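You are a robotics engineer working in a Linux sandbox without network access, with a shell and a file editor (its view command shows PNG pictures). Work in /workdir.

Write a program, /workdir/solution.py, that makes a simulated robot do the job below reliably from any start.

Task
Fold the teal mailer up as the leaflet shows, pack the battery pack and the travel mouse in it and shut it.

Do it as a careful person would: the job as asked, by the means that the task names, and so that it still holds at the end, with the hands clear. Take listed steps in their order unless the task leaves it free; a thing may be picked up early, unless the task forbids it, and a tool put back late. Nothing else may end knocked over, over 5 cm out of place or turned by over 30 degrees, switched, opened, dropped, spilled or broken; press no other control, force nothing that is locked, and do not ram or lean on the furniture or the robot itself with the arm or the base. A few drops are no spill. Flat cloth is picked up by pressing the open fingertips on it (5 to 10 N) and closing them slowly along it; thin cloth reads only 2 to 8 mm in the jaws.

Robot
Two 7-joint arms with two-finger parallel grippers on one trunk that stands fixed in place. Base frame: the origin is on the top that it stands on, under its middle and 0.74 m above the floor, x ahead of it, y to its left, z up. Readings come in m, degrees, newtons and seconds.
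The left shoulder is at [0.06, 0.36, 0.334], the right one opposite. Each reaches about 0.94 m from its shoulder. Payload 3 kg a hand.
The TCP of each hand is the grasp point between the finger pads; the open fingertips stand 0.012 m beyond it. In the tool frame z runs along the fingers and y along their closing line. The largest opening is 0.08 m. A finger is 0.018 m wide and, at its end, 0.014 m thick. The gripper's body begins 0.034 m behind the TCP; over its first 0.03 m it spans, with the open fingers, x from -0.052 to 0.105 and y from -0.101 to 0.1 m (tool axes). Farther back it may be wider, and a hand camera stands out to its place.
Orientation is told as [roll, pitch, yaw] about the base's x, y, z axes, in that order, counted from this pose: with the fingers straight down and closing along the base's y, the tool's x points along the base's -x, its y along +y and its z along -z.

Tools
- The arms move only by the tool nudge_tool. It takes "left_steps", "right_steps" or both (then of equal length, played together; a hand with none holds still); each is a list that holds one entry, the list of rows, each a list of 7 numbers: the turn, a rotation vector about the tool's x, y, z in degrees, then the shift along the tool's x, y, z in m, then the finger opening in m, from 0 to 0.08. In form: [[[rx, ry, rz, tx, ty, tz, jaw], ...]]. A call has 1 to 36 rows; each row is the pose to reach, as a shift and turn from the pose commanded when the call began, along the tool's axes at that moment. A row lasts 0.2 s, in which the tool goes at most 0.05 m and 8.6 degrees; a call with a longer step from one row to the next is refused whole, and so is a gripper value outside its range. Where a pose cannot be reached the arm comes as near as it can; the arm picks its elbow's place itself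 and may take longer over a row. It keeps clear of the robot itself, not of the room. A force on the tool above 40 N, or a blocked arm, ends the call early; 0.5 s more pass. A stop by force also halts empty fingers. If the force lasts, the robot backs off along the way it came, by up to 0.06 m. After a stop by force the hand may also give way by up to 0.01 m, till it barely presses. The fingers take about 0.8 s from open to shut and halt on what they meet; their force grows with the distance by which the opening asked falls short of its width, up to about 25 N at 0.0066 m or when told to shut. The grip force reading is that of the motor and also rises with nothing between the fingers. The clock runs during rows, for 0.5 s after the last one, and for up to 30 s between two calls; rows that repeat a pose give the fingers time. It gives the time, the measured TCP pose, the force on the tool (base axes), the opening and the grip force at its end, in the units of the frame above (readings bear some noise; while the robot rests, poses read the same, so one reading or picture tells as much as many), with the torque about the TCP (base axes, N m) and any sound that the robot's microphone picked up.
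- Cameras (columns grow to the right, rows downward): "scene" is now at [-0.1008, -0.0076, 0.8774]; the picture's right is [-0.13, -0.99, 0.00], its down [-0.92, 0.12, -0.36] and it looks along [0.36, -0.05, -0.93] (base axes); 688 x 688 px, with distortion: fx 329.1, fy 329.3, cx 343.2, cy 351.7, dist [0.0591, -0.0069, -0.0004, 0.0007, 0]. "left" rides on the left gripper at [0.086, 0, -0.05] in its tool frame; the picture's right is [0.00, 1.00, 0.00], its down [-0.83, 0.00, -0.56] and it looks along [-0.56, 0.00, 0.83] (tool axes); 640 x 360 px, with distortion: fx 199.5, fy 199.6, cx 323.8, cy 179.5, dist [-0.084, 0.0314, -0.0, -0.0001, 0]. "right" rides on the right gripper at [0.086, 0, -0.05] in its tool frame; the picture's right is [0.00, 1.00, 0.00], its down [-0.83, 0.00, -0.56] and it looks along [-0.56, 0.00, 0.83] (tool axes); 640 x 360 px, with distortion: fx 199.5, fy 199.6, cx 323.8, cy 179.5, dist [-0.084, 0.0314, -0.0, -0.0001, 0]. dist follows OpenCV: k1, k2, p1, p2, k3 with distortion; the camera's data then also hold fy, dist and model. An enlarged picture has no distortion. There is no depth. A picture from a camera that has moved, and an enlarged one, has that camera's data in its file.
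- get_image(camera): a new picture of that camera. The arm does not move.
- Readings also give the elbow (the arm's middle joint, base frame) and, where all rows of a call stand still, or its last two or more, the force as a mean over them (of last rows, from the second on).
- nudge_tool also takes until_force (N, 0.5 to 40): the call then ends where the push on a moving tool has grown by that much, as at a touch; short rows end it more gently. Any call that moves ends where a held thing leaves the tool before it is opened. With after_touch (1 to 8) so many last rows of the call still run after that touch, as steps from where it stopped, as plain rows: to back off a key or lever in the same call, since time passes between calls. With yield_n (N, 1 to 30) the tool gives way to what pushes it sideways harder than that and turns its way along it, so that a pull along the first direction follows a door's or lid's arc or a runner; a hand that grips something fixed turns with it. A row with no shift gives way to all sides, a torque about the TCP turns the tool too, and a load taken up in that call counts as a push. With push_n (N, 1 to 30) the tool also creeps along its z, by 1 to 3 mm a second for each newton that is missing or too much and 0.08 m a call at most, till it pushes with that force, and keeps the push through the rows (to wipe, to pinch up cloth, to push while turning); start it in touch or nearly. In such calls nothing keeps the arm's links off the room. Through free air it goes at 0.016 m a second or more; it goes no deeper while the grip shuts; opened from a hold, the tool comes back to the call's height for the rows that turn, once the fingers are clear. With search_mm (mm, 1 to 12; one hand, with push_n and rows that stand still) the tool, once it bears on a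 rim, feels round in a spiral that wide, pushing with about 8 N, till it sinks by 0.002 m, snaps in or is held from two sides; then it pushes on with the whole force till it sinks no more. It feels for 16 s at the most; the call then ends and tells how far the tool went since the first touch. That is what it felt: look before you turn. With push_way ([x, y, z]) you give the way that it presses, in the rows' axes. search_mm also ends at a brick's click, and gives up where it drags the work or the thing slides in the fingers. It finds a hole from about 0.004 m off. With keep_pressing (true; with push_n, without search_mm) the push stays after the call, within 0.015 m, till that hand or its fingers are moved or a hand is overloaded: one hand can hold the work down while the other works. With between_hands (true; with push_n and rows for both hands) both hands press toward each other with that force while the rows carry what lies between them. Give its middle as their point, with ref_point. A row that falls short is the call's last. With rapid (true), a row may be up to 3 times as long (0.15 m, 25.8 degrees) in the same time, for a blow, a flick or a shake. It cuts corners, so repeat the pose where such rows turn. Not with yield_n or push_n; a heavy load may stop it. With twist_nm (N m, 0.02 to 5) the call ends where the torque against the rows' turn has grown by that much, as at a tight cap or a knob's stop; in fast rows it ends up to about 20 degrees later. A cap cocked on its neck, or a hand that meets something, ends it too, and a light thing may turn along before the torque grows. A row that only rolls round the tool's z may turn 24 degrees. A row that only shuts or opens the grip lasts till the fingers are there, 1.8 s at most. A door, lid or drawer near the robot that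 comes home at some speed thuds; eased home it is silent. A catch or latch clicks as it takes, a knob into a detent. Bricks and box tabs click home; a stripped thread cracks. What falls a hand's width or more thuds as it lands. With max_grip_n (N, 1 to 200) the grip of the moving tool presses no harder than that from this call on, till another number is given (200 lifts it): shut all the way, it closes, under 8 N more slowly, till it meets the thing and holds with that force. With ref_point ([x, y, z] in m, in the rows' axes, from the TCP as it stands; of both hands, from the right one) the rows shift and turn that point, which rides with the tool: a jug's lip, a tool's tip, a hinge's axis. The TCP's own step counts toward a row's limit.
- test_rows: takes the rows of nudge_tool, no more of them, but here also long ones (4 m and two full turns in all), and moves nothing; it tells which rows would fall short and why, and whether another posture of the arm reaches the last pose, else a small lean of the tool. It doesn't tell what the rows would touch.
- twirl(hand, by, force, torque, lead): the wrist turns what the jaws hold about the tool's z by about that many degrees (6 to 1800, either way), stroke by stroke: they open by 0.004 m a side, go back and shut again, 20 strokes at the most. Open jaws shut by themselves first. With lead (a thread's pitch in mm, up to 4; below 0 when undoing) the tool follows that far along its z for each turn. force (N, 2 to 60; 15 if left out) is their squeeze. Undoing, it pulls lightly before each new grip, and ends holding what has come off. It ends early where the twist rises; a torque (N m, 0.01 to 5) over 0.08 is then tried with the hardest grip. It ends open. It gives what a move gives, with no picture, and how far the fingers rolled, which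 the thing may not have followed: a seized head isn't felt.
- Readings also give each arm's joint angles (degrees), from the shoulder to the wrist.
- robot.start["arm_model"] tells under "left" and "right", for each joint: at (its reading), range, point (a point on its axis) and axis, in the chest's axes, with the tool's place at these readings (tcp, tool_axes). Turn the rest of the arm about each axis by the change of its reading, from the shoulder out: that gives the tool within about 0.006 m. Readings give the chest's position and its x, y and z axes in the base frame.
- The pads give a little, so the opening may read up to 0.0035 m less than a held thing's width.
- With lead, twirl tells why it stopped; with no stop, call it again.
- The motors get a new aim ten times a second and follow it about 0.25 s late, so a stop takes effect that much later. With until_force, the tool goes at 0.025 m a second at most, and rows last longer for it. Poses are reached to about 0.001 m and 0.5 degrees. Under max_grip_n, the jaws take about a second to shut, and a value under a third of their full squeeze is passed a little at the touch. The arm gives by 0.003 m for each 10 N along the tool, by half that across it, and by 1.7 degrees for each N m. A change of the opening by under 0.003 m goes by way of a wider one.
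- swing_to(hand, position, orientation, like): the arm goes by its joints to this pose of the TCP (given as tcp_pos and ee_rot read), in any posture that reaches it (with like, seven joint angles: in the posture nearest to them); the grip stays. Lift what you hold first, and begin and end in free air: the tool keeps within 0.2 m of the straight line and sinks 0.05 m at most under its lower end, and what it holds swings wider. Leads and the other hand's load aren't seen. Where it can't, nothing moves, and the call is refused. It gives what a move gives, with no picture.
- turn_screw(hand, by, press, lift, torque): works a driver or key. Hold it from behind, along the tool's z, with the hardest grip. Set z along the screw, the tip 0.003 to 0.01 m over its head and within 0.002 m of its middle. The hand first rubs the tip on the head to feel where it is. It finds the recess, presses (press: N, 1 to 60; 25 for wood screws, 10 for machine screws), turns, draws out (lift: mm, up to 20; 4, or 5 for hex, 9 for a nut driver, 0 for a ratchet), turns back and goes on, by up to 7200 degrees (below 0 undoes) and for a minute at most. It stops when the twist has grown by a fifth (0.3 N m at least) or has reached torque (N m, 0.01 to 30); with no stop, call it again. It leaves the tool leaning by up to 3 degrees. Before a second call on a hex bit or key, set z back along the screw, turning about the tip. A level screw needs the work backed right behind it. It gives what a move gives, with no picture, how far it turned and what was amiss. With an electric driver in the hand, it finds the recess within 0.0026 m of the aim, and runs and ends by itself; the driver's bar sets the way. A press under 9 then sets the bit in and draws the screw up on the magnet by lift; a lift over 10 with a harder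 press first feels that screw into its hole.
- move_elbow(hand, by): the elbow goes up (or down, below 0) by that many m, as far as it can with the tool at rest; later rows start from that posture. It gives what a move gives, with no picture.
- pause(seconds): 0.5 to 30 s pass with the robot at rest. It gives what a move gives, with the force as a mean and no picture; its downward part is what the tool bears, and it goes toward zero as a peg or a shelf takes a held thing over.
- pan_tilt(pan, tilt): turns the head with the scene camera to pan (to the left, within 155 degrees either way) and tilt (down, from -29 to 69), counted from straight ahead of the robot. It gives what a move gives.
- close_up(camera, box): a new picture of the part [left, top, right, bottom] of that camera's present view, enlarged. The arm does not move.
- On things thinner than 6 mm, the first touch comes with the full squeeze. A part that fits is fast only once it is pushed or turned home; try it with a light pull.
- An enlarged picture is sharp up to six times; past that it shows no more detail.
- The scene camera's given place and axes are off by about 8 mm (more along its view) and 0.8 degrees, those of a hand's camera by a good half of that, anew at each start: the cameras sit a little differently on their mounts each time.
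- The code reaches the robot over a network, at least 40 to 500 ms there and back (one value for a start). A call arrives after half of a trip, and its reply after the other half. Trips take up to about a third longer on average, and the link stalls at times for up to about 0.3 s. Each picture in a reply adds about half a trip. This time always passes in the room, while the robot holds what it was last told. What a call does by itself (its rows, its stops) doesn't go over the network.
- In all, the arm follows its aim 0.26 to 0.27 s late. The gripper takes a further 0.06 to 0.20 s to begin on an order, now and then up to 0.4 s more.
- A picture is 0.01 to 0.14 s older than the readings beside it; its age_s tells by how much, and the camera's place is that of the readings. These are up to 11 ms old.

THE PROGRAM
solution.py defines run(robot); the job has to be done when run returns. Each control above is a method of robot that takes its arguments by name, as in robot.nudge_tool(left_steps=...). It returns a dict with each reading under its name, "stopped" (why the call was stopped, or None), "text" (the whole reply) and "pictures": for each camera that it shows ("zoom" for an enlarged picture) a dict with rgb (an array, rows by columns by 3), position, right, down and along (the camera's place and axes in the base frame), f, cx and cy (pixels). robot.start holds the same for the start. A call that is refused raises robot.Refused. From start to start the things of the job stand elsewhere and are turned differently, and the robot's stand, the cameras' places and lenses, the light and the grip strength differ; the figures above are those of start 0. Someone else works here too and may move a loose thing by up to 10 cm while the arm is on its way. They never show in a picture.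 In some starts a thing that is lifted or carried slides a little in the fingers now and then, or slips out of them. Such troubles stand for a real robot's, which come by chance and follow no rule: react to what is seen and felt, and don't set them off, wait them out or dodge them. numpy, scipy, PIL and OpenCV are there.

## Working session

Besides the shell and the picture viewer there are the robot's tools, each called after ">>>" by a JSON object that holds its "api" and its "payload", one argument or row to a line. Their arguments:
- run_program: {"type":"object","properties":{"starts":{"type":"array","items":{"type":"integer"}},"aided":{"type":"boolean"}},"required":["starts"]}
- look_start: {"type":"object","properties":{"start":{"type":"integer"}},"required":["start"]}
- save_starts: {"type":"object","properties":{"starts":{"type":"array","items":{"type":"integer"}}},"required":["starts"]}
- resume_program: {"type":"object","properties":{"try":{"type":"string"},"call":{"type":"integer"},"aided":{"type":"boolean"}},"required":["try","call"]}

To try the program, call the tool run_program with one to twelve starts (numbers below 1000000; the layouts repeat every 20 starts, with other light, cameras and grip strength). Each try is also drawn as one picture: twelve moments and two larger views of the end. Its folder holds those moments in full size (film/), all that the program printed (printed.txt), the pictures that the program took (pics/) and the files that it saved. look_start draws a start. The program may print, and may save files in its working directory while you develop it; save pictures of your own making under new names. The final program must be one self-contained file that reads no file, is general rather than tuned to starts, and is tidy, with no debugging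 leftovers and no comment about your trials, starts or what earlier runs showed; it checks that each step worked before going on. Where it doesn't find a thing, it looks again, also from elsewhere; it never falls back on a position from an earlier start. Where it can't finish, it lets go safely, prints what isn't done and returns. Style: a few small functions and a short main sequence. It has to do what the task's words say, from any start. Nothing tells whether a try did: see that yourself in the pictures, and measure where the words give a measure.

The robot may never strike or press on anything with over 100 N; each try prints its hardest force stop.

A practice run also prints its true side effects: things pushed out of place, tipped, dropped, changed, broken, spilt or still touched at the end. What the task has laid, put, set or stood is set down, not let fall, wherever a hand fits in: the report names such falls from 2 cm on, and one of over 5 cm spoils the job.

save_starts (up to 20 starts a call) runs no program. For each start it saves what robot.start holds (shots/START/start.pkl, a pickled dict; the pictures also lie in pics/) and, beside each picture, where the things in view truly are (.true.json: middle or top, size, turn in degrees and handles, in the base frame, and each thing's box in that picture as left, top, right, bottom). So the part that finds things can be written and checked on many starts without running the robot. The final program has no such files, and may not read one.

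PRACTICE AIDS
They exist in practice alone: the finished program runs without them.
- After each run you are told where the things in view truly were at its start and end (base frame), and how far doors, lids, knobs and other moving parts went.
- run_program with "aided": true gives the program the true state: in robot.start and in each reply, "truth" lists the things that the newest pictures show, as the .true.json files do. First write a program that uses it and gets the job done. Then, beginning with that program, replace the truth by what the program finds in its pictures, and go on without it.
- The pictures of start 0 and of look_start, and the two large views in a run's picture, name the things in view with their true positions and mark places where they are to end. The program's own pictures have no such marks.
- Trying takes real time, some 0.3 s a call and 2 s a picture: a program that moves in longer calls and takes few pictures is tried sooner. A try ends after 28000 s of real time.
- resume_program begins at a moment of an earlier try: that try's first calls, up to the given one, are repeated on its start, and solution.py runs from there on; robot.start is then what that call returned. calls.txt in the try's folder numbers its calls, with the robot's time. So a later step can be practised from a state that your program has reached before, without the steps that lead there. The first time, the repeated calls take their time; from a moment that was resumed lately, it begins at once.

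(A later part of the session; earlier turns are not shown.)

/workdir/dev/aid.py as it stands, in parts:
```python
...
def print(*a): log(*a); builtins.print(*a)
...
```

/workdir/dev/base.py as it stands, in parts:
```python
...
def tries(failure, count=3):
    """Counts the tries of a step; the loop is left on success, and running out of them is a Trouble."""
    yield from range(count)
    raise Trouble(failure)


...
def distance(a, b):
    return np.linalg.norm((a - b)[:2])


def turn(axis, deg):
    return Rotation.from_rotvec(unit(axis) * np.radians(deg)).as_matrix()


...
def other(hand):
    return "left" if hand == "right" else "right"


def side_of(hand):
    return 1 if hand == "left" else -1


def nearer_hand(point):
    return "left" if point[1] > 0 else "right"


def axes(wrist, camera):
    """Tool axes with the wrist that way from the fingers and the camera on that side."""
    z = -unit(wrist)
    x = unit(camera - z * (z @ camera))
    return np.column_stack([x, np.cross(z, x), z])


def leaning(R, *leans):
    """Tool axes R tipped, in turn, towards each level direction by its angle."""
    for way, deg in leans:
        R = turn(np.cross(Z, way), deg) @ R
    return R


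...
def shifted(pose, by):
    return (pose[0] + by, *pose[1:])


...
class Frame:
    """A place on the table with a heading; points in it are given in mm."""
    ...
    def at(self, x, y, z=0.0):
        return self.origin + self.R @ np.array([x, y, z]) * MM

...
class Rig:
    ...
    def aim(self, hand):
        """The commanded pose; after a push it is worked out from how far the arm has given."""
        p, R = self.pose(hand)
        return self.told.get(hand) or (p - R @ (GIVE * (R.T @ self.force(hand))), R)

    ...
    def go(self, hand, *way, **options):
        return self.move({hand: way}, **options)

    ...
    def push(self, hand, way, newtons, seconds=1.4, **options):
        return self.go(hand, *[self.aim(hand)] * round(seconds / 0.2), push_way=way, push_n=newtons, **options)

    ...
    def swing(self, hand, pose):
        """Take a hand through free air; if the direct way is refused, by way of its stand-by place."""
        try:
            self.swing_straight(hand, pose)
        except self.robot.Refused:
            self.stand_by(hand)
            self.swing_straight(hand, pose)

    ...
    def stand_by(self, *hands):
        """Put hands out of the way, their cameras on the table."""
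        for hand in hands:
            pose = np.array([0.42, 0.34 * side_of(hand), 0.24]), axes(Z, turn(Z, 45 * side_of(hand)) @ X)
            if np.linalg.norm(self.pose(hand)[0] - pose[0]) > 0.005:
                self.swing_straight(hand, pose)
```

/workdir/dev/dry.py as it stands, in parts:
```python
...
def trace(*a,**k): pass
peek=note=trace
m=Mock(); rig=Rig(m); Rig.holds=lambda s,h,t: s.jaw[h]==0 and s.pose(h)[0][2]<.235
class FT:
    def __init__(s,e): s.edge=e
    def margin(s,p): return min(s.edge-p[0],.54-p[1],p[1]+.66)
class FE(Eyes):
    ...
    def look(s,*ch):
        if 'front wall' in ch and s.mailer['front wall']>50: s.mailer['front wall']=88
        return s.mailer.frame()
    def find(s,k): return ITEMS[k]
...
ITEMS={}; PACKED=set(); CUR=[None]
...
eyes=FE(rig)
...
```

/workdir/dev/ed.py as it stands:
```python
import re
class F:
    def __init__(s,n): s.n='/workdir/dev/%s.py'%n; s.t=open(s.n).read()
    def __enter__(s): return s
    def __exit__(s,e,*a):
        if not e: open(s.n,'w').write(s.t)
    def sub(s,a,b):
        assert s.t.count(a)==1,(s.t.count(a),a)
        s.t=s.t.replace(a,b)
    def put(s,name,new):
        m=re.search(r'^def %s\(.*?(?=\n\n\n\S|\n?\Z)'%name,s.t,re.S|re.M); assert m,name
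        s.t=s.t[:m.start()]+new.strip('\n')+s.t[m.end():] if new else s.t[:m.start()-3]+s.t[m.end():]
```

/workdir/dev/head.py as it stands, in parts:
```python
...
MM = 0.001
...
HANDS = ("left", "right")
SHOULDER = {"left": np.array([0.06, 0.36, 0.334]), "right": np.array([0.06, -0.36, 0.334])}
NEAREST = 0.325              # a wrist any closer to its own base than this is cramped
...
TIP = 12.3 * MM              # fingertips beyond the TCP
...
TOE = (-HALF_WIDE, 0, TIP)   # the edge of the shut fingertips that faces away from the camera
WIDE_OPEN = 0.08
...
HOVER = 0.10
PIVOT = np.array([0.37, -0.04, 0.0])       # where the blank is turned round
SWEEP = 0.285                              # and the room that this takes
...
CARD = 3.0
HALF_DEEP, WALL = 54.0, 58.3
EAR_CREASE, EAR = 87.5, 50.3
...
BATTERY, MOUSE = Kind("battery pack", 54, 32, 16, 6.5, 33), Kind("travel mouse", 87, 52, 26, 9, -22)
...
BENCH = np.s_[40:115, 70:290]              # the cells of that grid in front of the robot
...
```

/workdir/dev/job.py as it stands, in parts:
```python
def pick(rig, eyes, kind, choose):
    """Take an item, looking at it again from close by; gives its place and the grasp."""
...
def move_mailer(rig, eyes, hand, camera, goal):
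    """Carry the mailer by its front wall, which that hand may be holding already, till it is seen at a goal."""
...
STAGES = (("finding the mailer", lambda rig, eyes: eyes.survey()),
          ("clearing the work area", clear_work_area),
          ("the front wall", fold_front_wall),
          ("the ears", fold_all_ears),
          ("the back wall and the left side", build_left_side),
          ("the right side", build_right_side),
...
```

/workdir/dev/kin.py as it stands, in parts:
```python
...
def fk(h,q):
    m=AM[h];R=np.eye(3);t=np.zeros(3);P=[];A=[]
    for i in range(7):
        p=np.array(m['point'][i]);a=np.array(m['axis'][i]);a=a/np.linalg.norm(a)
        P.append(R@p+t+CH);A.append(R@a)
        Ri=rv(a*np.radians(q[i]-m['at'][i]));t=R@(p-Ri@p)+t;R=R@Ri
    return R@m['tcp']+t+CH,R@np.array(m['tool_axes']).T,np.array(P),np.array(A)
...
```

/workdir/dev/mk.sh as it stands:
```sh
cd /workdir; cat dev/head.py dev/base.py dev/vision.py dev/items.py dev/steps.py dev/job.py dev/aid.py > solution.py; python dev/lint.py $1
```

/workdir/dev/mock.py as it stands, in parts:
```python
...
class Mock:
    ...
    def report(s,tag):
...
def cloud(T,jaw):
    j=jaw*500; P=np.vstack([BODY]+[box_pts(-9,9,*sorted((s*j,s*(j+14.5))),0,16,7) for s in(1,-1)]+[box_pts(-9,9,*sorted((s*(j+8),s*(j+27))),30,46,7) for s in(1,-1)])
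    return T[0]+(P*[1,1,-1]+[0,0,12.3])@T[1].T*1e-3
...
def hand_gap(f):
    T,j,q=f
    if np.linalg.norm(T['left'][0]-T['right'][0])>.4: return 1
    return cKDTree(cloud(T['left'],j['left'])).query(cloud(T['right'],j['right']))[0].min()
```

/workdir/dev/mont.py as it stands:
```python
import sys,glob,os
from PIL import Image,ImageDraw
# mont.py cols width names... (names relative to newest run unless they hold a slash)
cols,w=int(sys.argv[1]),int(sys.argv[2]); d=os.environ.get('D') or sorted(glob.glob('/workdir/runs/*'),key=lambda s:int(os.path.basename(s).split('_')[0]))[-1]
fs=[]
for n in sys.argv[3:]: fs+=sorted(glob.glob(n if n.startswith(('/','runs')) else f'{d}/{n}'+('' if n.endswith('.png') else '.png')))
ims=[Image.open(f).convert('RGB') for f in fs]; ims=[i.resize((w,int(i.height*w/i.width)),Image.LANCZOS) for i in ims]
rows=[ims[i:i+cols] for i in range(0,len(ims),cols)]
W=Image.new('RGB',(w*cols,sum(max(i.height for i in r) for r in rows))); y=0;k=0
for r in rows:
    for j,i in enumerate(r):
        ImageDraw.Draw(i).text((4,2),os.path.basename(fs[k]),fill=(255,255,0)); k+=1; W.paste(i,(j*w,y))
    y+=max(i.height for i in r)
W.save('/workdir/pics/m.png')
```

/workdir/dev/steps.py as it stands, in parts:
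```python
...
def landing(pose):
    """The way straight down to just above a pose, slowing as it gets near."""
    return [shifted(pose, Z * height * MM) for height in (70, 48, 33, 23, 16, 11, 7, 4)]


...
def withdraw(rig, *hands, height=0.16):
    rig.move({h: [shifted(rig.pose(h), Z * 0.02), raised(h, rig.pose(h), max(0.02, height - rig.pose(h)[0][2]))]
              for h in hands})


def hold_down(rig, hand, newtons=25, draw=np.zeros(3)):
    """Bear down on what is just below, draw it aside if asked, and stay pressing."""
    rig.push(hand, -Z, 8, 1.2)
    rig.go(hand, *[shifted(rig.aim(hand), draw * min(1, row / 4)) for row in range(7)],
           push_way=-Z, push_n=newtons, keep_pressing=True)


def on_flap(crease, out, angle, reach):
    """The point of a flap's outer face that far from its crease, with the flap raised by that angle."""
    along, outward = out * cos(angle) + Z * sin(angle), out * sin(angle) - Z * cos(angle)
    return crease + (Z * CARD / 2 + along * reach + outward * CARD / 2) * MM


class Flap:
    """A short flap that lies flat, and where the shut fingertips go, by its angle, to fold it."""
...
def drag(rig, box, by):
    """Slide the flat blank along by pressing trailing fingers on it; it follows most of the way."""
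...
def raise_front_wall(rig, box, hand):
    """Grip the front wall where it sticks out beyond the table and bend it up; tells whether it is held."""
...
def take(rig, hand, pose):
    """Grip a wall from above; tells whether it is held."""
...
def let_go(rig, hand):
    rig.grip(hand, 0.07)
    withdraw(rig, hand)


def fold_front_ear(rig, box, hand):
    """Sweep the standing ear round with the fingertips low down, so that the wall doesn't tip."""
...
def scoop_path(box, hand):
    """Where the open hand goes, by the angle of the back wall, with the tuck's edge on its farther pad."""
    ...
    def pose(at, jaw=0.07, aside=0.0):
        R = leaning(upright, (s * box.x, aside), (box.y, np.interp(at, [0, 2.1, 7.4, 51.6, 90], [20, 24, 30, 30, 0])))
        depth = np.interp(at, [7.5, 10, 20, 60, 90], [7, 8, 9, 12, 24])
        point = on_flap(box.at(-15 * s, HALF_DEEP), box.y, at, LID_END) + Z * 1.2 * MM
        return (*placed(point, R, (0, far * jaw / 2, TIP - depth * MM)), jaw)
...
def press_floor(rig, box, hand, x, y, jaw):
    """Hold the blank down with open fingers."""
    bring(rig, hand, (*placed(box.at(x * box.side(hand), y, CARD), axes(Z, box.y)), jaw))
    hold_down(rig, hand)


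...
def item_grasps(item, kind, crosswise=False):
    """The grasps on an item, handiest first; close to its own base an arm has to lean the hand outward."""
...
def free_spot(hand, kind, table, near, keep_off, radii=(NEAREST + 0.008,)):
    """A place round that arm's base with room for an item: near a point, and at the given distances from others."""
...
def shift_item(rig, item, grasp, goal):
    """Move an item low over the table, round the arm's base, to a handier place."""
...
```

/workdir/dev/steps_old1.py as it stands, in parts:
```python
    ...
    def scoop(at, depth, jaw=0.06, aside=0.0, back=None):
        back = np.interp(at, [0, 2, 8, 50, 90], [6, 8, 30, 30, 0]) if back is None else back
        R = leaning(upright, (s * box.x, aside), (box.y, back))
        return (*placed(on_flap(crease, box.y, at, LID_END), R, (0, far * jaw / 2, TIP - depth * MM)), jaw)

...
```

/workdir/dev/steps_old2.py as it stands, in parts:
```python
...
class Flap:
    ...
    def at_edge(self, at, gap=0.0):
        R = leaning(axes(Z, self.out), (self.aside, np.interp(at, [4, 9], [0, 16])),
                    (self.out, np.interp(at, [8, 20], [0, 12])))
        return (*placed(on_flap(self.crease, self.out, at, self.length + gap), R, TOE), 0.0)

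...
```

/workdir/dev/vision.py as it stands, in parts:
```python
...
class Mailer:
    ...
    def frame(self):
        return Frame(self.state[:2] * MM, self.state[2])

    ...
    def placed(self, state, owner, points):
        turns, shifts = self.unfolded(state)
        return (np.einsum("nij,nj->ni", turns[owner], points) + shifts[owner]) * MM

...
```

View /workdir/pics/m.png

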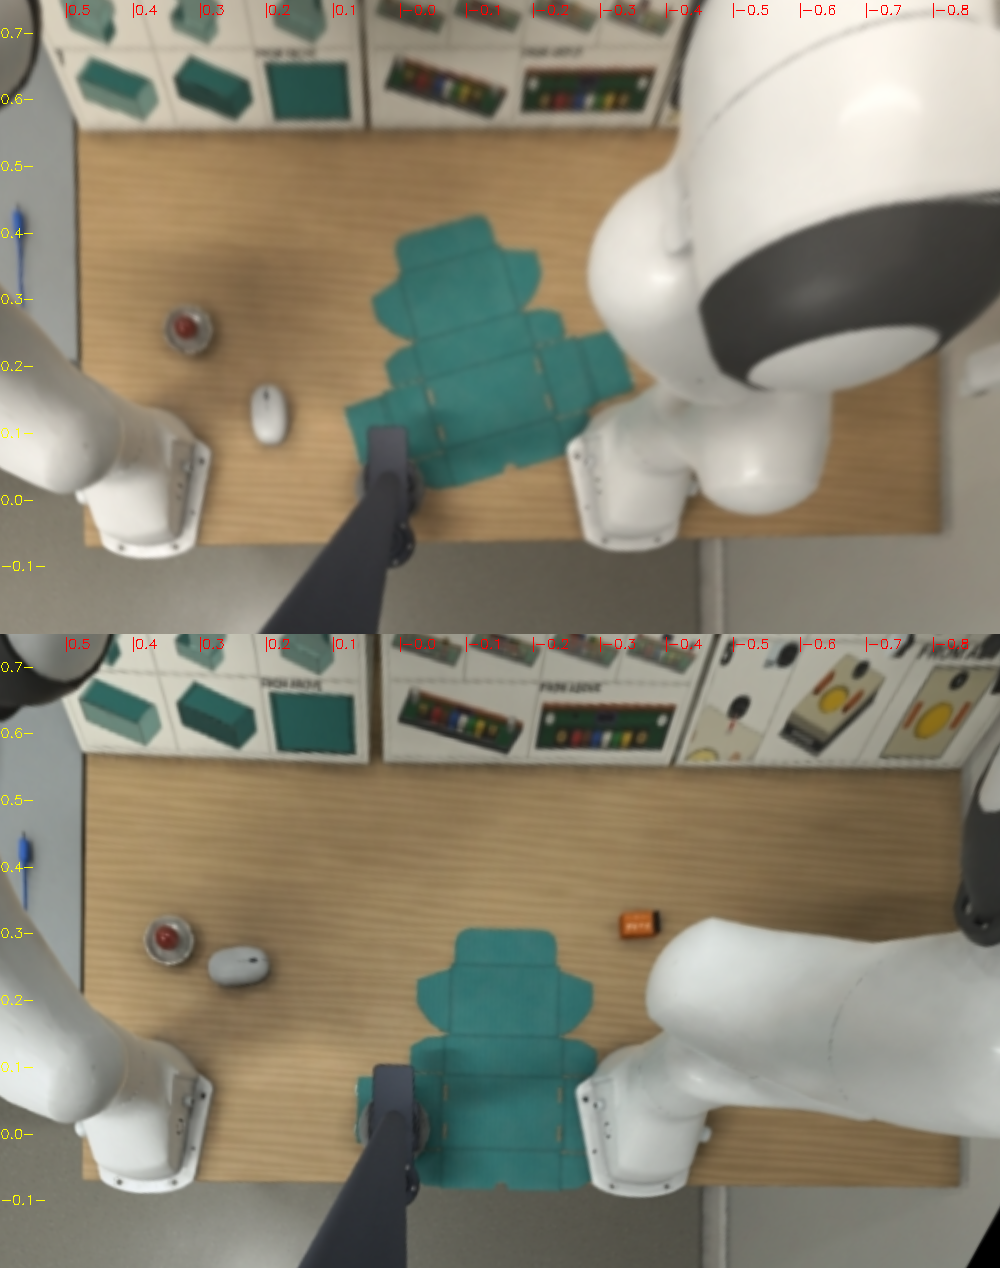

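```bash
cd /workdir
cp dev/steps.py dev/steps_072.py; cp dev/job.py dev/job_072.py
cat > /tmp/e.py <<'E'
import sys; sys.path.insert(0,'/workdir/dev')
from ed import F
with F('items') as f:
    f.sub('''[BENCH[1]], 70)
''','''[BENCH[1]], 70)
        self.free_edge = self.edge < 0.51      # whether the blank can be worked on while it hangs over the far edge
''')
with F('steps') as f:
    f.put('work_place','''
def work_place(table, hand=None):
    """Where the mailer is worked on: the end for that hand turned forward, the flat lid over the edge or short of it."""
    side = side_of(hand) if hand else 0
    if hand and not table.free_edge:
        return Frame((table.edge - 0.275, -0.02 * side), -90 - 35 * side)
    return Frame((min(table.edge - 0.072, 0.38 if hand else 0.40), 0.065 * side), -90 - 35 * side)
''')
    f.sub('''    def under(self, at,''','''    def at_edge(self, at, gap=0.0):
        R = leaning(axes(Z, self.out), (self.aside, np.interp(at, [4, 9], [0, 16])), (self.out, np.interp(at, [8, 20], [0, 12])))
        return (*placed(on_flap(self.crease, self.out, at, self.length + gap), R, TOE), 0.0)

    def under(self, at,''')
    f.put('lift_overhang','''
def lift_overhang(rig, hand, flap):
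    """Raise a flap whose edge sticks out beyond the table."""
    start, beside = flap.under(0, -7), shifted(flap.under(0), flap.out * 0.008)
    rig.go(hand, *landing(beside))
    rig.go(hand, shifted(start, flap.out * 0.008), shifted(start, flap.out * 0.003), step=0.003)
    rig.push(hand, -flap.out, 5, 1.6)
    trace('push', rig, hand)
    slip = rig.aim(hand)[0] - start[0]
    rig.go(hand, *[shifted(flap.under(at, -7), slip) for at in range(2, 22, 2)], push_way=-flap.out, push_n=5)
    trace('lifted', rig, hand)


def lift_from_table(rig, hand, flap, newtons):
    """Raise a flap's edge by friction till its crease takes a set, then get the fingertips under it."""
    height = 1.6 * MM
    rig.go(hand, *landing(flap.at_edge(0, 12)))
    rig.go(hand, shifted(flap.at_edge(0, 12), Z * height), shifted(flap.at_edge(0, 8), Z * height), step=0.0015)
    height += 1.1 * MM + TIP - rig.pose(hand)[0][2]
    trace('near', rig, hand)
    rig.go(hand, shifted(flap.at_edge(0, 3), Z * height), step=0.001)
    rig.push(hand, -flap.out, newtons)
    trace('push', rig, hand)
    slip = rig.aim(hand)[0] - flap.at_edge(0)[0]
    angles = (0, 1, 2, 3, *np.arange(4, 9.5, 0.5), 10.5, 12, 14, 16, 18, *range(20, 45, 3))
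    rig.go(hand, *[shifted(flap.at_edge(at, -min(at / 15, 0.6)), slip) for at in angles], push_way=-flap.out, push_n=newtons)
    trace('lifted', rig, hand); peek(rig, hand)
    before = shifted(flap.under(15, aside=0), flap.out * 0.008)
    rig.go(hand, shifted(rig.pose(hand), flap.out * 0.022), shifted(before, Z * 0.008), before, step=0.008)
    rig.go(hand, *[flap.under(at, aside=0) for at in (15, 20, 25, 30)], until_force=14)
    trace('under', rig, hand); peek(rig, hand)
''')
    f.sub('''    spot = box.at(0, 45, CARD)
''','''    spot = max((box.at(0, y, CARD) for y in (45, 165)), key=lambda point: min(point[0], 0.16))
''')
    f.sub('''def crease_front_wall(''','''def lift_front_wall(rig, box, hand):
    """Bend the front wall up on the table, far enough to be gripped, while the other hand holds the floor down."""
    holder = other(hand)
    flap = Flap(box.at(38 * box.side(holder), -HALF_DEEP), -box.y, WALL, box.side(hand) * box.x)
    press_floor(rig, box, holder, 0, 38, WIDE_OPEN)
    rig.swing(hand, shifted(flap.at_edge(0, 12), Z * HOVER))
    lift_from_table(rig, hand, flap, 12)
    way = [flap.under(at, aside=0, lean=np.interp(at, [60, 100], [12, 22])) for at in np.linspace(36, 114, 14)]
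    rig.go(hand, *way)
    trace('folded', rig, hand); peek(rig, hand)
    rig.go(hand, *way[-3:0:-2], shifted(way[1], Z * HOVER))
    withdraw(rig, holder)
    rig.stand_by(holder, hand)


def crease_front_wall(''')
    f.put('fold_back_ear','''
def fold_back_ear(rig, box, hand, overhanging):
    s = box.side(hand)
    flap = Flap(box.at(EAR_CREASE * s, 76), s * box.x, EAR, box.y)
    above = shifted(flap.under(0), flap.out * 0.008 + Z * 0.09)
    if distance(rig.pose(hand)[0], above[0]) > 0.2:
        rig.swing(hand, above)
    rig.go(hand, above)
    if overhanging:
        lift_overhang(rig, hand, flap)
    else:
        lift_from_table(rig, hand, flap, 8)
    way = [flap.under(at) for at in np.linspace(32, 162, 20)]
    rig.go(hand, *way)
    peek(rig, hand)
    rig.go(hand, *way[-3:6:-2])


def crease_back_wall(rig, box, hand):
    """Turn the back wall up once by its folded ear, so that the lid stays clear of the table."""
    def grasp(at):
        point = box.at(EAR_CREASE * box.side(hand), HALF_DEEP, CARD / 2) + turn(box.x, at) @ (box.y * 36 + Z * 36) * MM
        return point, leaning(axes(Z, -box.y), (box.y, 30 - 0.75 * at))

    if take(rig, hand, grasp(0)):
        rig.go(hand, *[grasp(at) for at in np.linspace(4, 68, 17)])
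        trace('back', rig, hand); peek(rig, other(hand))
        rig.go(hand, *[grasp(at) for at in np.linspace(62, 36, 6)])
    let_go(rig, hand)
''')
    f.sub("start = scoop_path(box, hand), 0 if lying < 8 else lying - 2","start = scoop_path(box, hand), 0 if lying < 8 else lying - 5")
    f.sub("further * part), R @","further * part ** 0.7), R @")
with F('job') as f:
    f.put('clear_work_area','''
def clear_work_area(rig, eyes):
    """Move aside each item that the blank would sweep as it is turned."""
    box, middle = eyes.mailer.frame(), PIVOT if eyes.table.free_edge else X * (eyes.table.edge - 0.26)
    for kind, second in ((BATTERY, MOUSE), (MOUSE, BATTERY)):
        reach = SWEEP + kind.length * MM / 2
        for attempt in tries(f"the {kind.name} could not be moved aside", 4):
            if distance(eyes.find(kind).origin, middle) > reach - 0.02 * (attempt > 0):
                break
            keep_off = [(middle, reach), (eyes.find(second).origin, 0.1), (box.at(-180, 0), 0.1), (box.at(180, 0), 0.1)]
            item, grasp = pick(rig, eyes, kind, lambda item: item_grasps(item, kind)[0])
            radii = NEAREST + 0.008, np.clip(distance(item.origin, SHOULDER[grasp.hand]), 0.28, 0.315)
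            shift_item(rig, item, grasp, free_spot(grasp.hand, kind, eyes.table, item.origin, keep_off, radii))
''')
    f.put('push_out','''
def slide_blank(rig, eyes):
    """Slide the blank till its front wall sticks out beyond the table or, without such an edge, is clear of the robot."""
    for _ in tries("the blank could not be slid into place", 8):
        box = eyes.look("front wall")
        x, y, _ = box.at(0, -HALF_DEEP)
        if eyes.table.free_edge:
            by, slack, gain = np.array([eyes.table.edge + 0.011 - x, np.clip(y, -0.07, 0.07) - y, 0]), 0.06, 1.3
        else:
            by, slack, gain = np.array([eyes.table.edge - 0.352 - x, -0.09 - y, 0]), 0.025, 1.15
        if -0.03 < by[0] < 0.012 and abs(by[1]) < slack:
            return box
        drag(rig, box, by * min(gain, 0.14 / np.linalg.norm(by)))


def bend_over_edge(rig, eyes):
    """Bend the front wall up at the table's edge; gives the hand that then holds it."""
    for _ in tries("the front wall could not be gripped"):
        box = slide_blank(rig, eyes)
        hand = nearer_hand(box.at(0, -350))
        if raise_front_wall(rig, box, hand):
            eyes.mailer["front wall"] = 60
            return hand
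        let_go(rig, hand)
        rig.stand_by(hand)


def bend_on_table(rig, eyes):
    """Bend the front wall up on the table; gives the hand that is to take it."""
    for _ in tries("the front wall could not be lifted", 5):
        lift_front_wall(rig, slide_blank(rig, eyes), "left")
        eyes.mailer["front wall"] = 60
        eyes.look("front wall")
        if eyes.mailer["front wall"] > 50:
            return "left"
''')
    f.put('fold_front_wall','''
def hold_blank(rig, eyes, hand):
    """Hold the blank down by a side flap or, where that lies too near the arm's base, by the lid."""
    press_floor(rig, eyes.mailer.frame(), hand, *((146, 34) if eyes.table.free_edge else (70, 172)), WIDE_OPEN)


def fold_front_wall(rig, eyes):
    """Bend the front wall up, bring the blank to the work place by it, and crease it to stand upright."""
    hand = bend_over_edge(rig, eyes) if eyes.table.free_edge else bend_on_table(rig, eyes)
    move_mailer(rig, eyes, hand, eyes.mailer.frame().side(hand), work_place(eyes.table, "right"))
    hold_blank(rig, eyes, "left")
    for _ in tries("the front wall did not stay up"):
        crease_front_wall(rig, eyes.mailer.frame(), "right")
        eyes.look("front wall")
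        if eyes.mailer["front wall"] > 80:
            return
        hold_down(rig, "left")
''')
    f.put('fold_ears','''
def fold_ears(rig, eyes, hand):
    """Fold in the two ears at that hand's end, while the other hand holds the blank down."""
    mailer, front, back = eyes.mailer, f"{hand} front ear", f"{hand} back ear"
    for _ in tries(f"the {hand} ears did not stay folded", 5):
        if mailer[front] < 76:
            fold_front_ear(rig, mailer.frame(), hand)
            mailer[front] = 86
        if mailer[back] < 76:
            fold_back_ear(rig, mailer.frame(), hand, eyes.table.free_edge)
            mailer[back] = 86
        withdraw(rig, hand)
        rig.stand_by(hand)
        eyes.look(front, back)
        if min(mailer[front], mailer[back]) >= 76:
            return withdraw(rig, other(hand))
        hold_down(rig, other(hand))
''')
    f.sub('''    press_floor(rig, eyes.mailer.frame(), "right", 146, 34, WIDE_OPEN)
''','''    hold_blank(rig, eyes, "right")
''')
    f.sub('''        press_floor(rig, box, "right", 187, -8, 0.036)
        if raise_lid''','''        press_floor(rig, box, "right", 187, -8, 0.036)
        if not eyes.table.free_edge and eyes.mailer["back wall"] < 20:
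            crease_back_wall(rig, box, "left")
            eyes.mailer["back wall"] = 31
            box = eyes.look("back wall")
        if raise_lid''')
    f.sub('''    let_go(rig, "right")
    eyes.look()
    raise_back_wall''','''    if eyes.table.free_edge:
        let_go(rig, "right")
        eyes.look()
    else:
        place = work_place(eyes.table, "left")
        move_mailer(rig, eyes, "right", 1, Frame(place.origin + Y * 0.11, place.yaw))
    raise_back_wall''')
E
python /tmp/e.py && sh dev/mk.sh
cat > dev/d7.py <<'E'
import mock
FT.free_edge=False
eyes.table=FT(.54); eyes.table.margin=lambda p:min(.54-p[0],.47-p[1],p[1]+.66)
if sys.argv[2]=='6': eyes.mailer.put(Frame((.138,-.151),-74)); ITEMS.update({BATTERY:Frame((.279,-.453),-140),MOUSE:Frame((.115,.177),4)})
else: eyes.mailer.put(Frame((.029,-.159),-91)); ITEMS.update({BATTERY:Frame((.305,-.357),94),MOUSE:Frame((.238,.229),-82)})
def clear():
    L=M=9
    for T,j,q in m.frames:
        for h in T:
            P=mock.cloud(T[h],j[h]); low=P[P[:,2]<.28]
            if len(low): L=min(L,((.54+.728*low[:,2]-low[:,0])*.81).min())
            J=mock.fk(h,q[h])[2]; A=np.linspace(J[3],J[5],12)
            def md(P): return np.hypot(P[:,0]+np.clip(P[:,2]-.37,0,1)*.2,P[:,1]).min()-.02
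            M=min(M,md(P),md(A)-.055)
    return 'leaflet %.0f mast %.0f'%(L*1e3,M*1e3)
def wrapf(name):
    f=globals()[name]
    def g(*a,**k):
        m.log=[];m.frames=[]; r=f(*a,**k); c=clear(); m.report(name[:16].ljust(16)+c); return r
    globals()[name]=g
for n in 'shift_item drag lift_front_wall carry crease_front_wall hold_blank fold_front_ear fold_back_ear crease_side_flap crease_back_wall raise_lid pin_back_wall roll_side_wall pinch_side_wall lay_in fold_wing crease_tuck shut_lid'.split(): wrapf(n)
rig.stand_by(*HANDS)
for name,stage in STAGES[1:]: stage(rig,eyes)
E
sed -i 's/    def __init__(s,e): s.edge=e/    free_edge=True\n    def __init__(s,e): s.edge=e/' dev/dry.py
time python dev/dry.py dev/d7.py 14 2>&1 | cut -c1-220
```

```text
lint ok 1695 lines
  shift travel mouse left 28 [0.391 0.325 0.   ]
shift_item      leaflet 60 mast 184 t  24 n11 | l err0 q4<168 q5 -35..0 q6 31..46 q7 -132..-5 ey0.36 gap1000
drag            leaflet 133 mast 124 t  47 n18 | l err0 q4<159 q5 0..40 q6 46..67 q7 -132..42 ey0.36 gap90
drag            leaflet 152 mast 112 t  70 n25 | l err0 q4<159 q5 0..43 q6 44..64 q7 -132..40 ey0.36 gap113
drag            leaflet 164 mast 183 t  84 n31 | l err0 q4<159 q5 0..35 q6 46..62 q7 -132..36 ey0.36 gap124
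lift_front_wall leaflet 164 mast -39 t 129 n48 | l err0 q4<159 q5 -3..13 q6 -11..46 q7 -132..88 ey0.36 | r err0 q4<166 q5 -0..0 q6 0..46 q7 -132..-128 ey0.36 gap11
carry           leaflet 188 mast 74 t 138 n53 | l err0 q4<158 q5 0..10 q6 8..15 q7 -17..6 ey0.22 gap1000
hold_blank      leaflet 103 mast 278 t 153 n60 | l err0 q4<164 q5 0..0 q6 1..20 q7 -114..-114 ey0.33 gap1000
crease_front_walleaflet 103 mast 98 t 190 n64 | r err0 q4<165 q5 -0..19 q6 -13..40 q7 13..29 ey0.35 gap127
fold_front_ear  leaflet 103 mast 167 t 207 n68 | r err0 q4<171 q5 -68..38 q6 8..40 q7 -106..53 ey0.39 gap67
fold_back_ear   leaflet 35 mast 237 t 233 n78 | r err0 q4<157 q5 -64..-39 q6 21..49 q7 -66..-40 ey0.43 gap15
carry           leaflet 188 mast 89 t 253 n87 | r err0 q4<160 q5 -0..17 q6 8..10 q7 -63..2 ey0.23 gap1000
hold_blank      leaflet 103 mast 278 t 268 n94 | r err0 q4<164 q5 -0..0 q6 1..20 q7 -114..-114 ey0.33 gap1000
fold_front_ear  leaflet 103 mast 166 t 285 n98 | l err0 q4<171 q5 -68..38 q6 8..40 q7 -105..53 ey0.39 gap67
fold_back_ear   leaflet 35 mast 237 t 312 n108 | l err0 q4<157 q5 -64..-39 q6 21..49 q7 -66..-40 ey0.43 gap15
crease_side_flapleaflet 40 mast 94 t 344 n122 | l err0 q4<154 q5 49..64 q6 40..61 q7 15..38 ey0.34 | r err0 q4<159 q5 -0..-0 q6 8..15 q7 13..13 ey0.25 gap36
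carry           leaflet 133 mast 91 t 348 n124 | r err0 q4<158 q5 -0..-0 q6 10..19 q7 13..18 ey0.22 gap113
crease_back_wallleaflet 84 mast 88 t 378 n138 | l err0 q4<170 q5 -0..1 q6 -31..66 q7 1..3 ey0.34 gap74
raise_lid       leaflet 55 mast 88 t 394 n144 | l err0 q4<164 q5 2..45 q6 36..87 q7 -116..-72 ey0.41 gap77
pin_back_wall   leaflet 179 mast 74 t 415 n154 | l err0 q4<161 q5 38..53 q6 40..48 q7 -124..-108 ey0.40 | r err0 q4<170 q5 -80..-15 q6 11..17 q7 -60..-6 ey0.29 gap20
roll_side_wall  leaflet 80 mast 94 t 432 n159 | l err0 q4<172 q5 -31..46 q6 2..42 q7 -66..28 ey0.36 gap6
pinch_side_wall leaflet 159 mast 94 t 438 n162 | l err0 q4<168 q5 -31..-20 q6 1..2 q7 8..27 ey0.35 gap15
carry           leaflet 129 mast 231 t 509 n194 | l err0 q4<169 q5 -22..-12 q6 4..14 q7 18..49 ey0.31 gap1000
crease_side_flapleaflet 52 mast 269 t 529 n202 | l err0 q4<151 q5 -13..-8 q6 12..18 q7 45..49 ey0.28 | r err0 q4<161 q5 71..94 q6 29..47 q7 9..42 ey0.36 gap72
roll_side_wall  leaflet 127 mast 253 t 554 n211 | r err0 q4<165 q5 -1..82 q6 12..27 q7 -55..42 ey0.36 gap8
pinch_side_wall leaflet 127 mast 256 t 560 n214 | r err0 q4<152 q5 -1..11 q6 3..12 q7 25..41 ey0.28 gap18
  shift battery pack right 16 [ 0.364 -0.225  0.   ]
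shift_item      leaflet 107 mast 293 t 632 n245 | r err0 q4<170 q5 -9..-0 q6 18..46 q7 -132..4 ey0.36 gap1000
lay_in          leaflet 103 mast 248 t 655 n254 | r err0 q4<166 q5 -23..3 q6 2..46 q7 -132..87 ey0.36 gap206
lay_in          leaflet 88 mast 228 t 678 n263 | l err0 q4<167 q5 -2..10 q6 2..46 q7 -132..46 ey0.36 gap192
fold_wing       leaflet 30 mast 225 t 712 n273 | l err0 q4<149 q5 77..99 q6 55..67 q7 22..29 ey0.35 gap73
crease_tuck     leaflet 79 mast 225 t 747 n288 | r err0 q4<163 q5 64..161 q6 33..76 q7 -82..62 ey0.38 gap22
fold_wing       leaflet 30 mast 225 t 772 n294 | r err0 q4<149 q5 77..99 q6 55..67 q7 22..29 ey0.35 gap73
shut_lid        leaflet 62 mast 205 t 844 n316 | l err0 q4<154 q5 90..104 q6 75..78 q7 7..10 ey0.34 | r err0 q4<143 q5 -29..16 q6 12..75 q7 -59..-11 ey0.27 gap38
real	0m47.400s
user	0m47.346s
sys	0m0.160s
```

```bash
cd /workdir; cat > /tmp/e.py <<'E'
import sys; sys.path.insert(0,'/workdir/dev')
from ed import F
with F('steps') as f:
    f.sub("(box.y * 36 + Z * 36) * MM","(box.y * 40 + Z * 43) * MM")
    f.sub("(box.y, 30 - 0.75 * at))","(box.y, 40 - 0.68 * at))")
    f.sub("np.linspace(4, 68, 17)","np.linspace(4, 64, 16)")
    f.sub("np.linspace(62, 36, 6)","np.linspace(58, 33, 6)")
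with F('job') as f: f.sub('["back wall"] = 31','["back wall"] = 29'); f.sub('["back wall"] < 20','["back wall"] < 18')
E
python /tmp/e.py; cat > dev/d8.py <<'E'
import mock
rig.stand_by(*HANDS); m.frames=[]
for yaw,y in ((-90,-.09),(-74,-.075)):
    box=Frame((.242,y),yaw); m.frames=[]; lift_front_wall(rig,box,'left')
    for i,(T,j,q) in enumerate(m.frames):
        h='left'; P=mock.cloud(T[h],j[h]); J=mock.fk(h,q[h])[2]; A=np.linspace(J[3],J[5],12)
        def md(P): return np.hypot(P[:,0]+np.clip(P[:,2]-.37,0,1)*.2,P[:,1]).min()-.02
        if i%6==0 and T[h][0][2]<.2: print(i,T[h][0].round(3),'hand %.0f arm %.0f'%(md(P)*1e3,(md(A)-.055)*1e3),J[3].round(2),J[5].round(2),q[h].round(),'gap %.0f'%(1e3*mock.hand_gap((T,j,q))))
E
python dev/dry.py dev/d8.py
```

```text
24 [ 0.109 -0.128  0.06 ] hand 70 arm 21 [0.08 0.17 0.6 ] [ 0.1  -0.04  0.27] [ 84.  21.   0. 138.  -0.  20.  84.] gap 67
30 [ 0.109 -0.128  0.016] hand 70 arm 20 [0.08 0.14 0.57] [ 0.1  -0.04  0.22] [ 84.  28.   0. 137.  -0.  15.  84.] gap 67
36 [ 0.114 -0.128  0.014] hand 75 arm 24 [0.08 0.14 0.57] [ 0.1  -0.04  0.22] [ 84.  29.   0. 136.  -0.  15.  84.] gap 63
42 [ 0.118 -0.128  0.013] hand 79 arm 27 [0.09 0.14 0.57] [ 0.11 -0.04  0.22] [ 83.  29.   0. 136.  -0.  15.  83.] gap 59
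48 [ 0.118 -0.128  0.013] hand 79 arm 27 [0.09 0.14 0.57] [ 0.11 -0.04  0.22] [ 83.  29.   0. 136.  -0.  15.  83.] gap 59
54 [ 0.118 -0.128  0.018] hand 78 arm 28 [0.09 0.14 0.57] [ 0.11 -0.03  0.22] [ 83.  28.   0. 137.   0.  13.  83.] gap 58
60 [ 0.118 -0.126  0.021] hand 76 arm 30 [0.1  0.14 0.57] [ 0.1  -0.    0.21] [ 79.  28.   3. 143.   1.  -2.  81.] gap 58
66 [ 0.118 -0.125  0.026] hand 49 arm 13 [0.05 0.14 0.57] [0.09 0.02 0.2 ] [ 95.  29.  -9. 146.   6. -11.  81.] gap 62
72 [ 0.123 -0.125  0.039] hand 34 arm -3 [0.01 0.14 0.57] [0.07 0.02 0.21] [112.  29. -22. 146.  11.  -9.  81.] gap 62
78 [ 0.124 -0.125  0.051] hand 35 arm -3 [0.01 0.15 0.58] [0.07 0.02 0.22] [114.  27. -25. 147.  11.  -8.  80.] gap 61
84 [ 0.113 -0.128  0.026] hand 53 arm -36 [-0.02  0.14  0.56] [ 0.06 -0.04  0.23] [120.  32. -30. 137.  12.  16.  83.] gap 73
90 [ 0.13  -0.128  0.036] hand 69 arm -24 [-0.01  0.15  0.57] [ 0.07 -0.04  0.24] [119.  30. -31. 137.  11.  17.  81.] gap 56
96 [ 0.159 -0.128  0.055] hand 92 arm -12 [-0.01  0.15  0.58] [ 0.09 -0.04  0.25] [122.  29. -37. 138.   7.  18.  82.] gap 31
102 [ 0.188 -0.128  0.055] hand 99 arm -14 [-0.03  0.15  0.56] [ 0.1  -0.04  0.24] [127.  34. -44. 137.   3.  16.  86.] gap 14
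108 [ 0.143 -0.128  0.047] hand 82 arm -15 [-0.    0.15  0.58] [ 0.09 -0.04  0.25] [119.  29. -32. 138.  10.  17.  80.] gap 43
114 [ 0.134 -0.128  0.14 ] hand 73 arm 6 [0.02 0.22 0.63] [ 0.09 -0.04  0.34] [132.  14. -47. 140.  -3.  30.  89.] gap 63
120 [ 0.134 -0.128  0.14 ] hand 73 arm 6 [0.02 0.22 0.63] [ 0.09 -0.04  0.34] [132.  14. -47. 140.  -3.  30.  89.] gap 254
24 [ 0.124 -0.148  0.082] hand 75 arm 31 [0.08 0.17 0.6 ] [ 0.11 -0.06  0.29] [ 83.  20.   0. 135.   0.  25.  99.] gap 71
30 [ 0.124 -0.148  0.019] hand 75 arm 30 [0.09 0.13 0.57] [ 0.11 -0.06  0.23] [ 83.  30.   0. 132.  -0.  18.  99.] gap 67
36 [ 0.128 -0.147  0.014] hand 77 arm 33 [0.09 0.13 0.56] [ 0.12 -0.06  0.22] [ 82.  31.   0. 132.  -0.  17.  98.] gap 64
42 [ 0.133 -0.146  0.013] hand 80 arm 36 [0.09 0.13 0.56] [ 0.12 -0.06  0.22] [ 82.  31.   0. 132.  -0.  17.  98.] gap 59
48 [ 0.133 -0.146  0.013] hand 80 arm 36 [0.09 0.13 0.56] [ 0.12 -0.06  0.22] [ 82.  31.   0. 132.  -0.  17.  98.] gap 59
54 [ 0.133 -0.146  0.017] hand 81 arm 36 [0.09 0.13 0.57] [ 0.12 -0.06  0.22] [ 82.  30.   0. 133.  -0.  17.  98.] gap 58
60 [ 0.133 -0.144  0.02 ] hand 68 arm 33 [0.08 0.13 0.57] [ 0.11 -0.02  0.21] [ 85.  30.  -3. 138.  -1.   2. 100.] gap 58
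66 [ 0.133 -0.142  0.024] hand 57 arm 15 [0.04 0.13 0.56] [ 0.1  -0.01  0.2 ] [ 99.  31. -14. 141.   1.  -6. 102.] gap 61
72 [ 0.135 -0.142  0.036] hand 51 arm -11 [-0.01  0.14  0.56] [ 0.08 -0.01  0.21] [119.  33. -31. 141.   3.  -2. 105.] gap 64
78 [ 0.145 -0.139  0.051] hand 59 arm -2 [-0.01  0.15  0.57] [ 0.09 -0.01  0.23] [119.  30. -33. 143.   2.  -1. 104.] gap 54
84 [ 0.127 -0.147  0.033] hand 59 arm -24 [-0.    0.14  0.56] [ 0.08 -0.06  0.23] [115.  32. -27. 134.   4.  17. 103.] gap 74
90 [ 0.141 -0.143  0.032] hand 72 arm -14 [0.01 0.13 0.56] [ 0.09 -0.07  0.24] [112.  32. -26. 132.   5.  22. 100.] gap 60
96 [ 0.167 -0.136  0.053] hand 88 arm 3 [0.02 0.15 0.58] [ 0.11 -0.06  0.26] [113.  29. -30. 134.   2.  24. 100.] gap 34
102 [ 0.196 -0.128  0.056] hand 99 arm 0 [-0.    0.14  0.57] [ 0.12 -0.06  0.26] [120.  32. -39. 133.  -6.  25. 106.] gap 18
108 [ 0.167 -0.136  0.053] hand 88 arm 3 [0.02 0.15 0.58] [ 0.11 -0.06  0.26] [112.  29. -30. 134.   2.  24. 100.] gap 34
114 [ 0.148 -0.141  0.14 ] hand 77 arm 19 [0.03 0.21 0.62] [ 0.1  -0.07  0.35] [118.  15. -36. 134.  -5.  35. 104.] gap 63
120 [ 0.148 -0.141  0.14 ] hand 77 arm 19 [0.03 0.21 0.62] [ 0.1  -0.07  0.35] [118.  15. -36. 134.  -5.  35. 104.] gap 54
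```

```bash
cd /workdir; ls runs | tail -15; ls runs/071_start20/pics | head -24; ls runs/071_start20/film | head -20
```

```text
070_start5
070_start7
070_start8
071_start20
071_start23
071_start24
071_start25
071_start29
071_start32
071_start33
071_start35
071_start36
071_start39
072_start29
073_start26
000_left.json
000_left.png
000_right.json
000_right.png
000_scene.json
000_scene.png
004_scene.json
004_scene.png
005_left.json
005_left.png
006_right.json
006_right.png
007_zoom.json
007_zoom.png
010_left.json
010_left.png
012_left.json
012_left.png
016_right.json
016_right.png
019_right.json
019_right.png
021_zoom.json
021_zoom.png
00_0s.png
01_36s.png
02_66s.png
03_125s.png
04_215s.png
05_278s.png
06_401s.png
07_502s.png
08_693s.png
09_862s.png
10_960s.png
11_1097s.png
```

```bash
cd /workdir; D=runs/071_start20 python dev/mont.py 2 640 pics/010_left pics/016_right film/01_36s film/03_125s; cat runs/071_start20/pics/016_right.json | tr -d ' \n' | cut -c1-400
```

```text
{"position":[0.4351,-0.0276,0.2311],"right":[0.5002,-0.8659,0.0055],"down":[-0.7192,-0.4119,0.5596],"along":[-0.4823,-0.2838,-0.8287],"f":199.5,"cx":323.8,"cy":179.5,"fy":199.6,"dist":[-0.084,0.0314,-0.0,-0.0001,0],"model":"radial","age_s":0.04}
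```

View /workdir/pics/m.png

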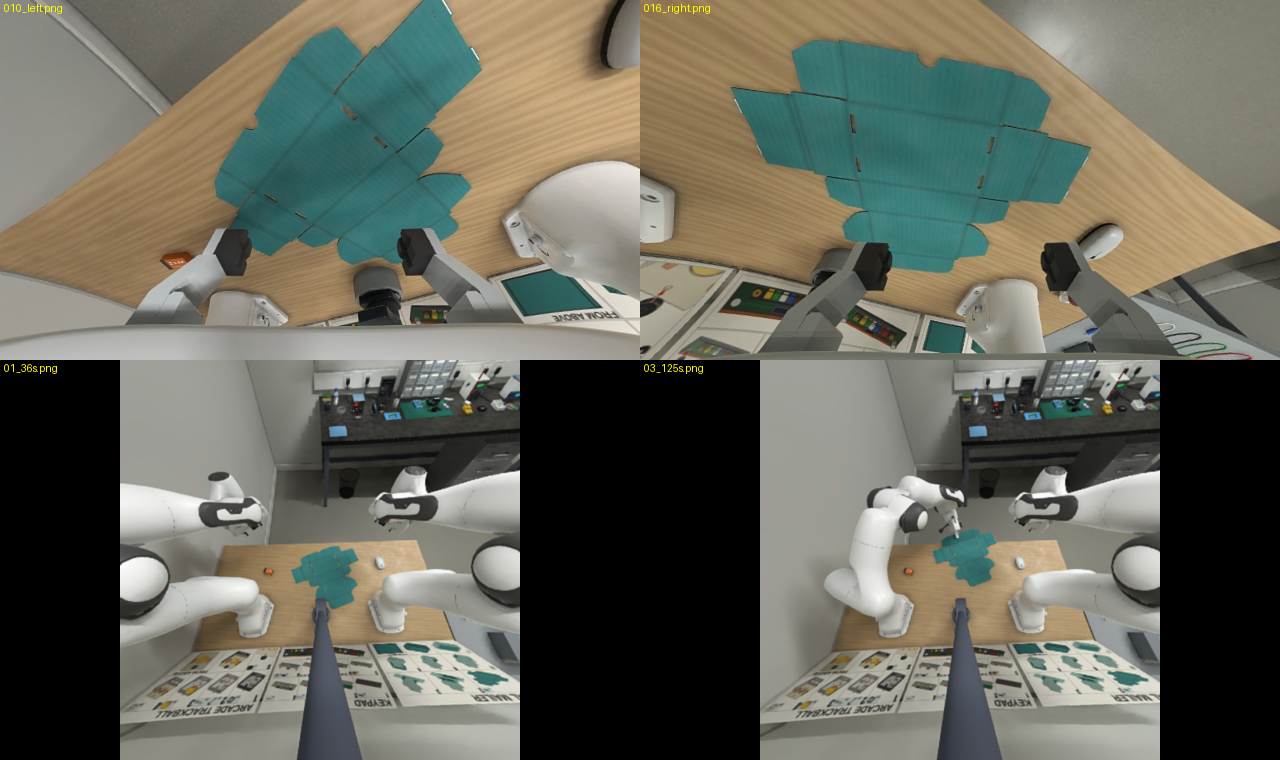

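```bash
cd /workdir; cat > /tmp/e.py <<'E'
import sys; sys.path.insert(0,'/workdir/dev')
from ed import F
with F('steps') as f:
    f.sub("-box.y, WALL, box.side(hand) * box.x)","-box.y, WALL, box.side(holder) * box.x)")
with F('job') as f: f.sub("eyes.table.edge - 0.352 - x, -0.09 - y, 0]), 0.025, 1.15","eyes.table.edge - 0.343 - x, -0.075 - y, 0]), 0.025, 1.15"); f.sub("if -0.03 < by[0] < 0.012 and","if -0.03 < by[0] < 0.012 and")
E
python /tmp/e.py; sed -i 's/Frame((.242,y),yaw)/Frame((.25,y),yaw)/; s/((-90,-.09),(-74,-.075))/((-90,-.075),)/' dev/d8.py; python dev/dry.py dev/d8.py; sh dev/mk.sh
```

```text
24 [ 0.117 -0.113  0.06 ] hand 75 arm 27 [0.08 0.18 0.6 ] [ 0.11 -0.03  0.27] [ 83.  20.   0. 141.  -0.  19.  83.] gap 67
30 [ 0.117 -0.113  0.016] hand 75 arm 28 [0.09 0.14 0.58] [ 0.11 -0.03  0.22] [ 83.  27.   0. 139.  -0.  14.  83.] gap 67
36 [ 0.122 -0.113  0.014] hand 79 arm 31 [0.09 0.14 0.58] [ 0.11 -0.03  0.22] [ 83.  28.   0. 139.  -0.  13.  83.] gap 63
42 [ 0.126 -0.113  0.013] hand 82 arm 34 [0.09 0.14 0.57] [ 0.11 -0.03  0.22] [ 82.  28.   0. 139.  -0.  13.  82.] gap 59
48 [ 0.126 -0.113  0.013] hand 82 arm 34 [0.09 0.14 0.57] [ 0.11 -0.03  0.22] [ 82.  28.   0. 139.  -0.  13.  82.] gap 59
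54 [ 0.126 -0.113  0.018] hand 84 arm 34 [0.09 0.14 0.58] [ 0.11 -0.03  0.23] [ 82.  27.  -0. 138.  -0.  16.  82.] gap 58
60 [ 0.126 -0.115  0.021] hand 86 arm 31 [0.09 0.14 0.57] [ 0.12 -0.07  0.24] [ 84.  28.  -1. 131.  -1.  31.  84.] gap 60
66 [ 0.126 -0.116  0.026] hand 82 arm 18 [0.07 0.13 0.57] [ 0.11 -0.09  0.25] [ 90.  29.  -6. 128.  -7.  39.  92.] gap 65
72 [ 0.131 -0.116  0.039] hand 75 arm 8 [0.06 0.14 0.58] [ 0.1  -0.09  0.26] [ 94.  28.  -9. 128. -13.  40.  98.] gap 67
78 [ 0.132 -0.116  0.051] hand 76 arm 11 [0.06 0.15 0.58] [ 0.1  -0.09  0.27] [ 94.  26.  -9. 129. -13.  42.  98.] gap 66
84 [ 0.121 -0.113  0.026] hand 57 arm 15 [0.05 0.15 0.58] [ 0.1  -0.03  0.23] [ 99.  26. -15. 139. -22.  15. 106.] gap 73
90 [ 0.138 -0.113  0.036] hand 74 arm 27 [0.06 0.15 0.59] [ 0.12 -0.03  0.24] [ 97.  25. -15. 140. -22.  16. 104.] gap 56
96 [ 0.167 -0.113  0.055] hand 90 arm 42 [0.06 0.16 0.6 ] [ 0.13 -0.03  0.26] [ 98.  23. -19. 140. -26.  18. 105.] gap 31
102 [ 0.196 -0.113  0.055] hand 93 arm 45 [0.05 0.16 0.59] [ 0.15 -0.03  0.26] [104.  25. -27. 138. -35.  18. 113.] gap 14
108 [ 0.151 -0.113  0.047] hand 85 arm 36 [0.06 0.16 0.59] [ 0.13 -0.03  0.25] [ 95.  23. -15. 140. -21.  17. 102.] gap 43
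114 [ 0.142 -0.113  0.14 ] hand 78 arm 34 [0.07 0.23 0.64] [ 0.11 -0.03  0.35] [ 96.   8. -14. 142. -20.  30. 100.] gap 63
120 [ 0.142 -0.113  0.14 ] hand 78 arm 34 [0.07 0.23 0.64] [ 0.11 -0.03  0.35] [ 96.   8. -14. 142. -20.  30. 100.] gap 253
lint ok 1695 lines
```

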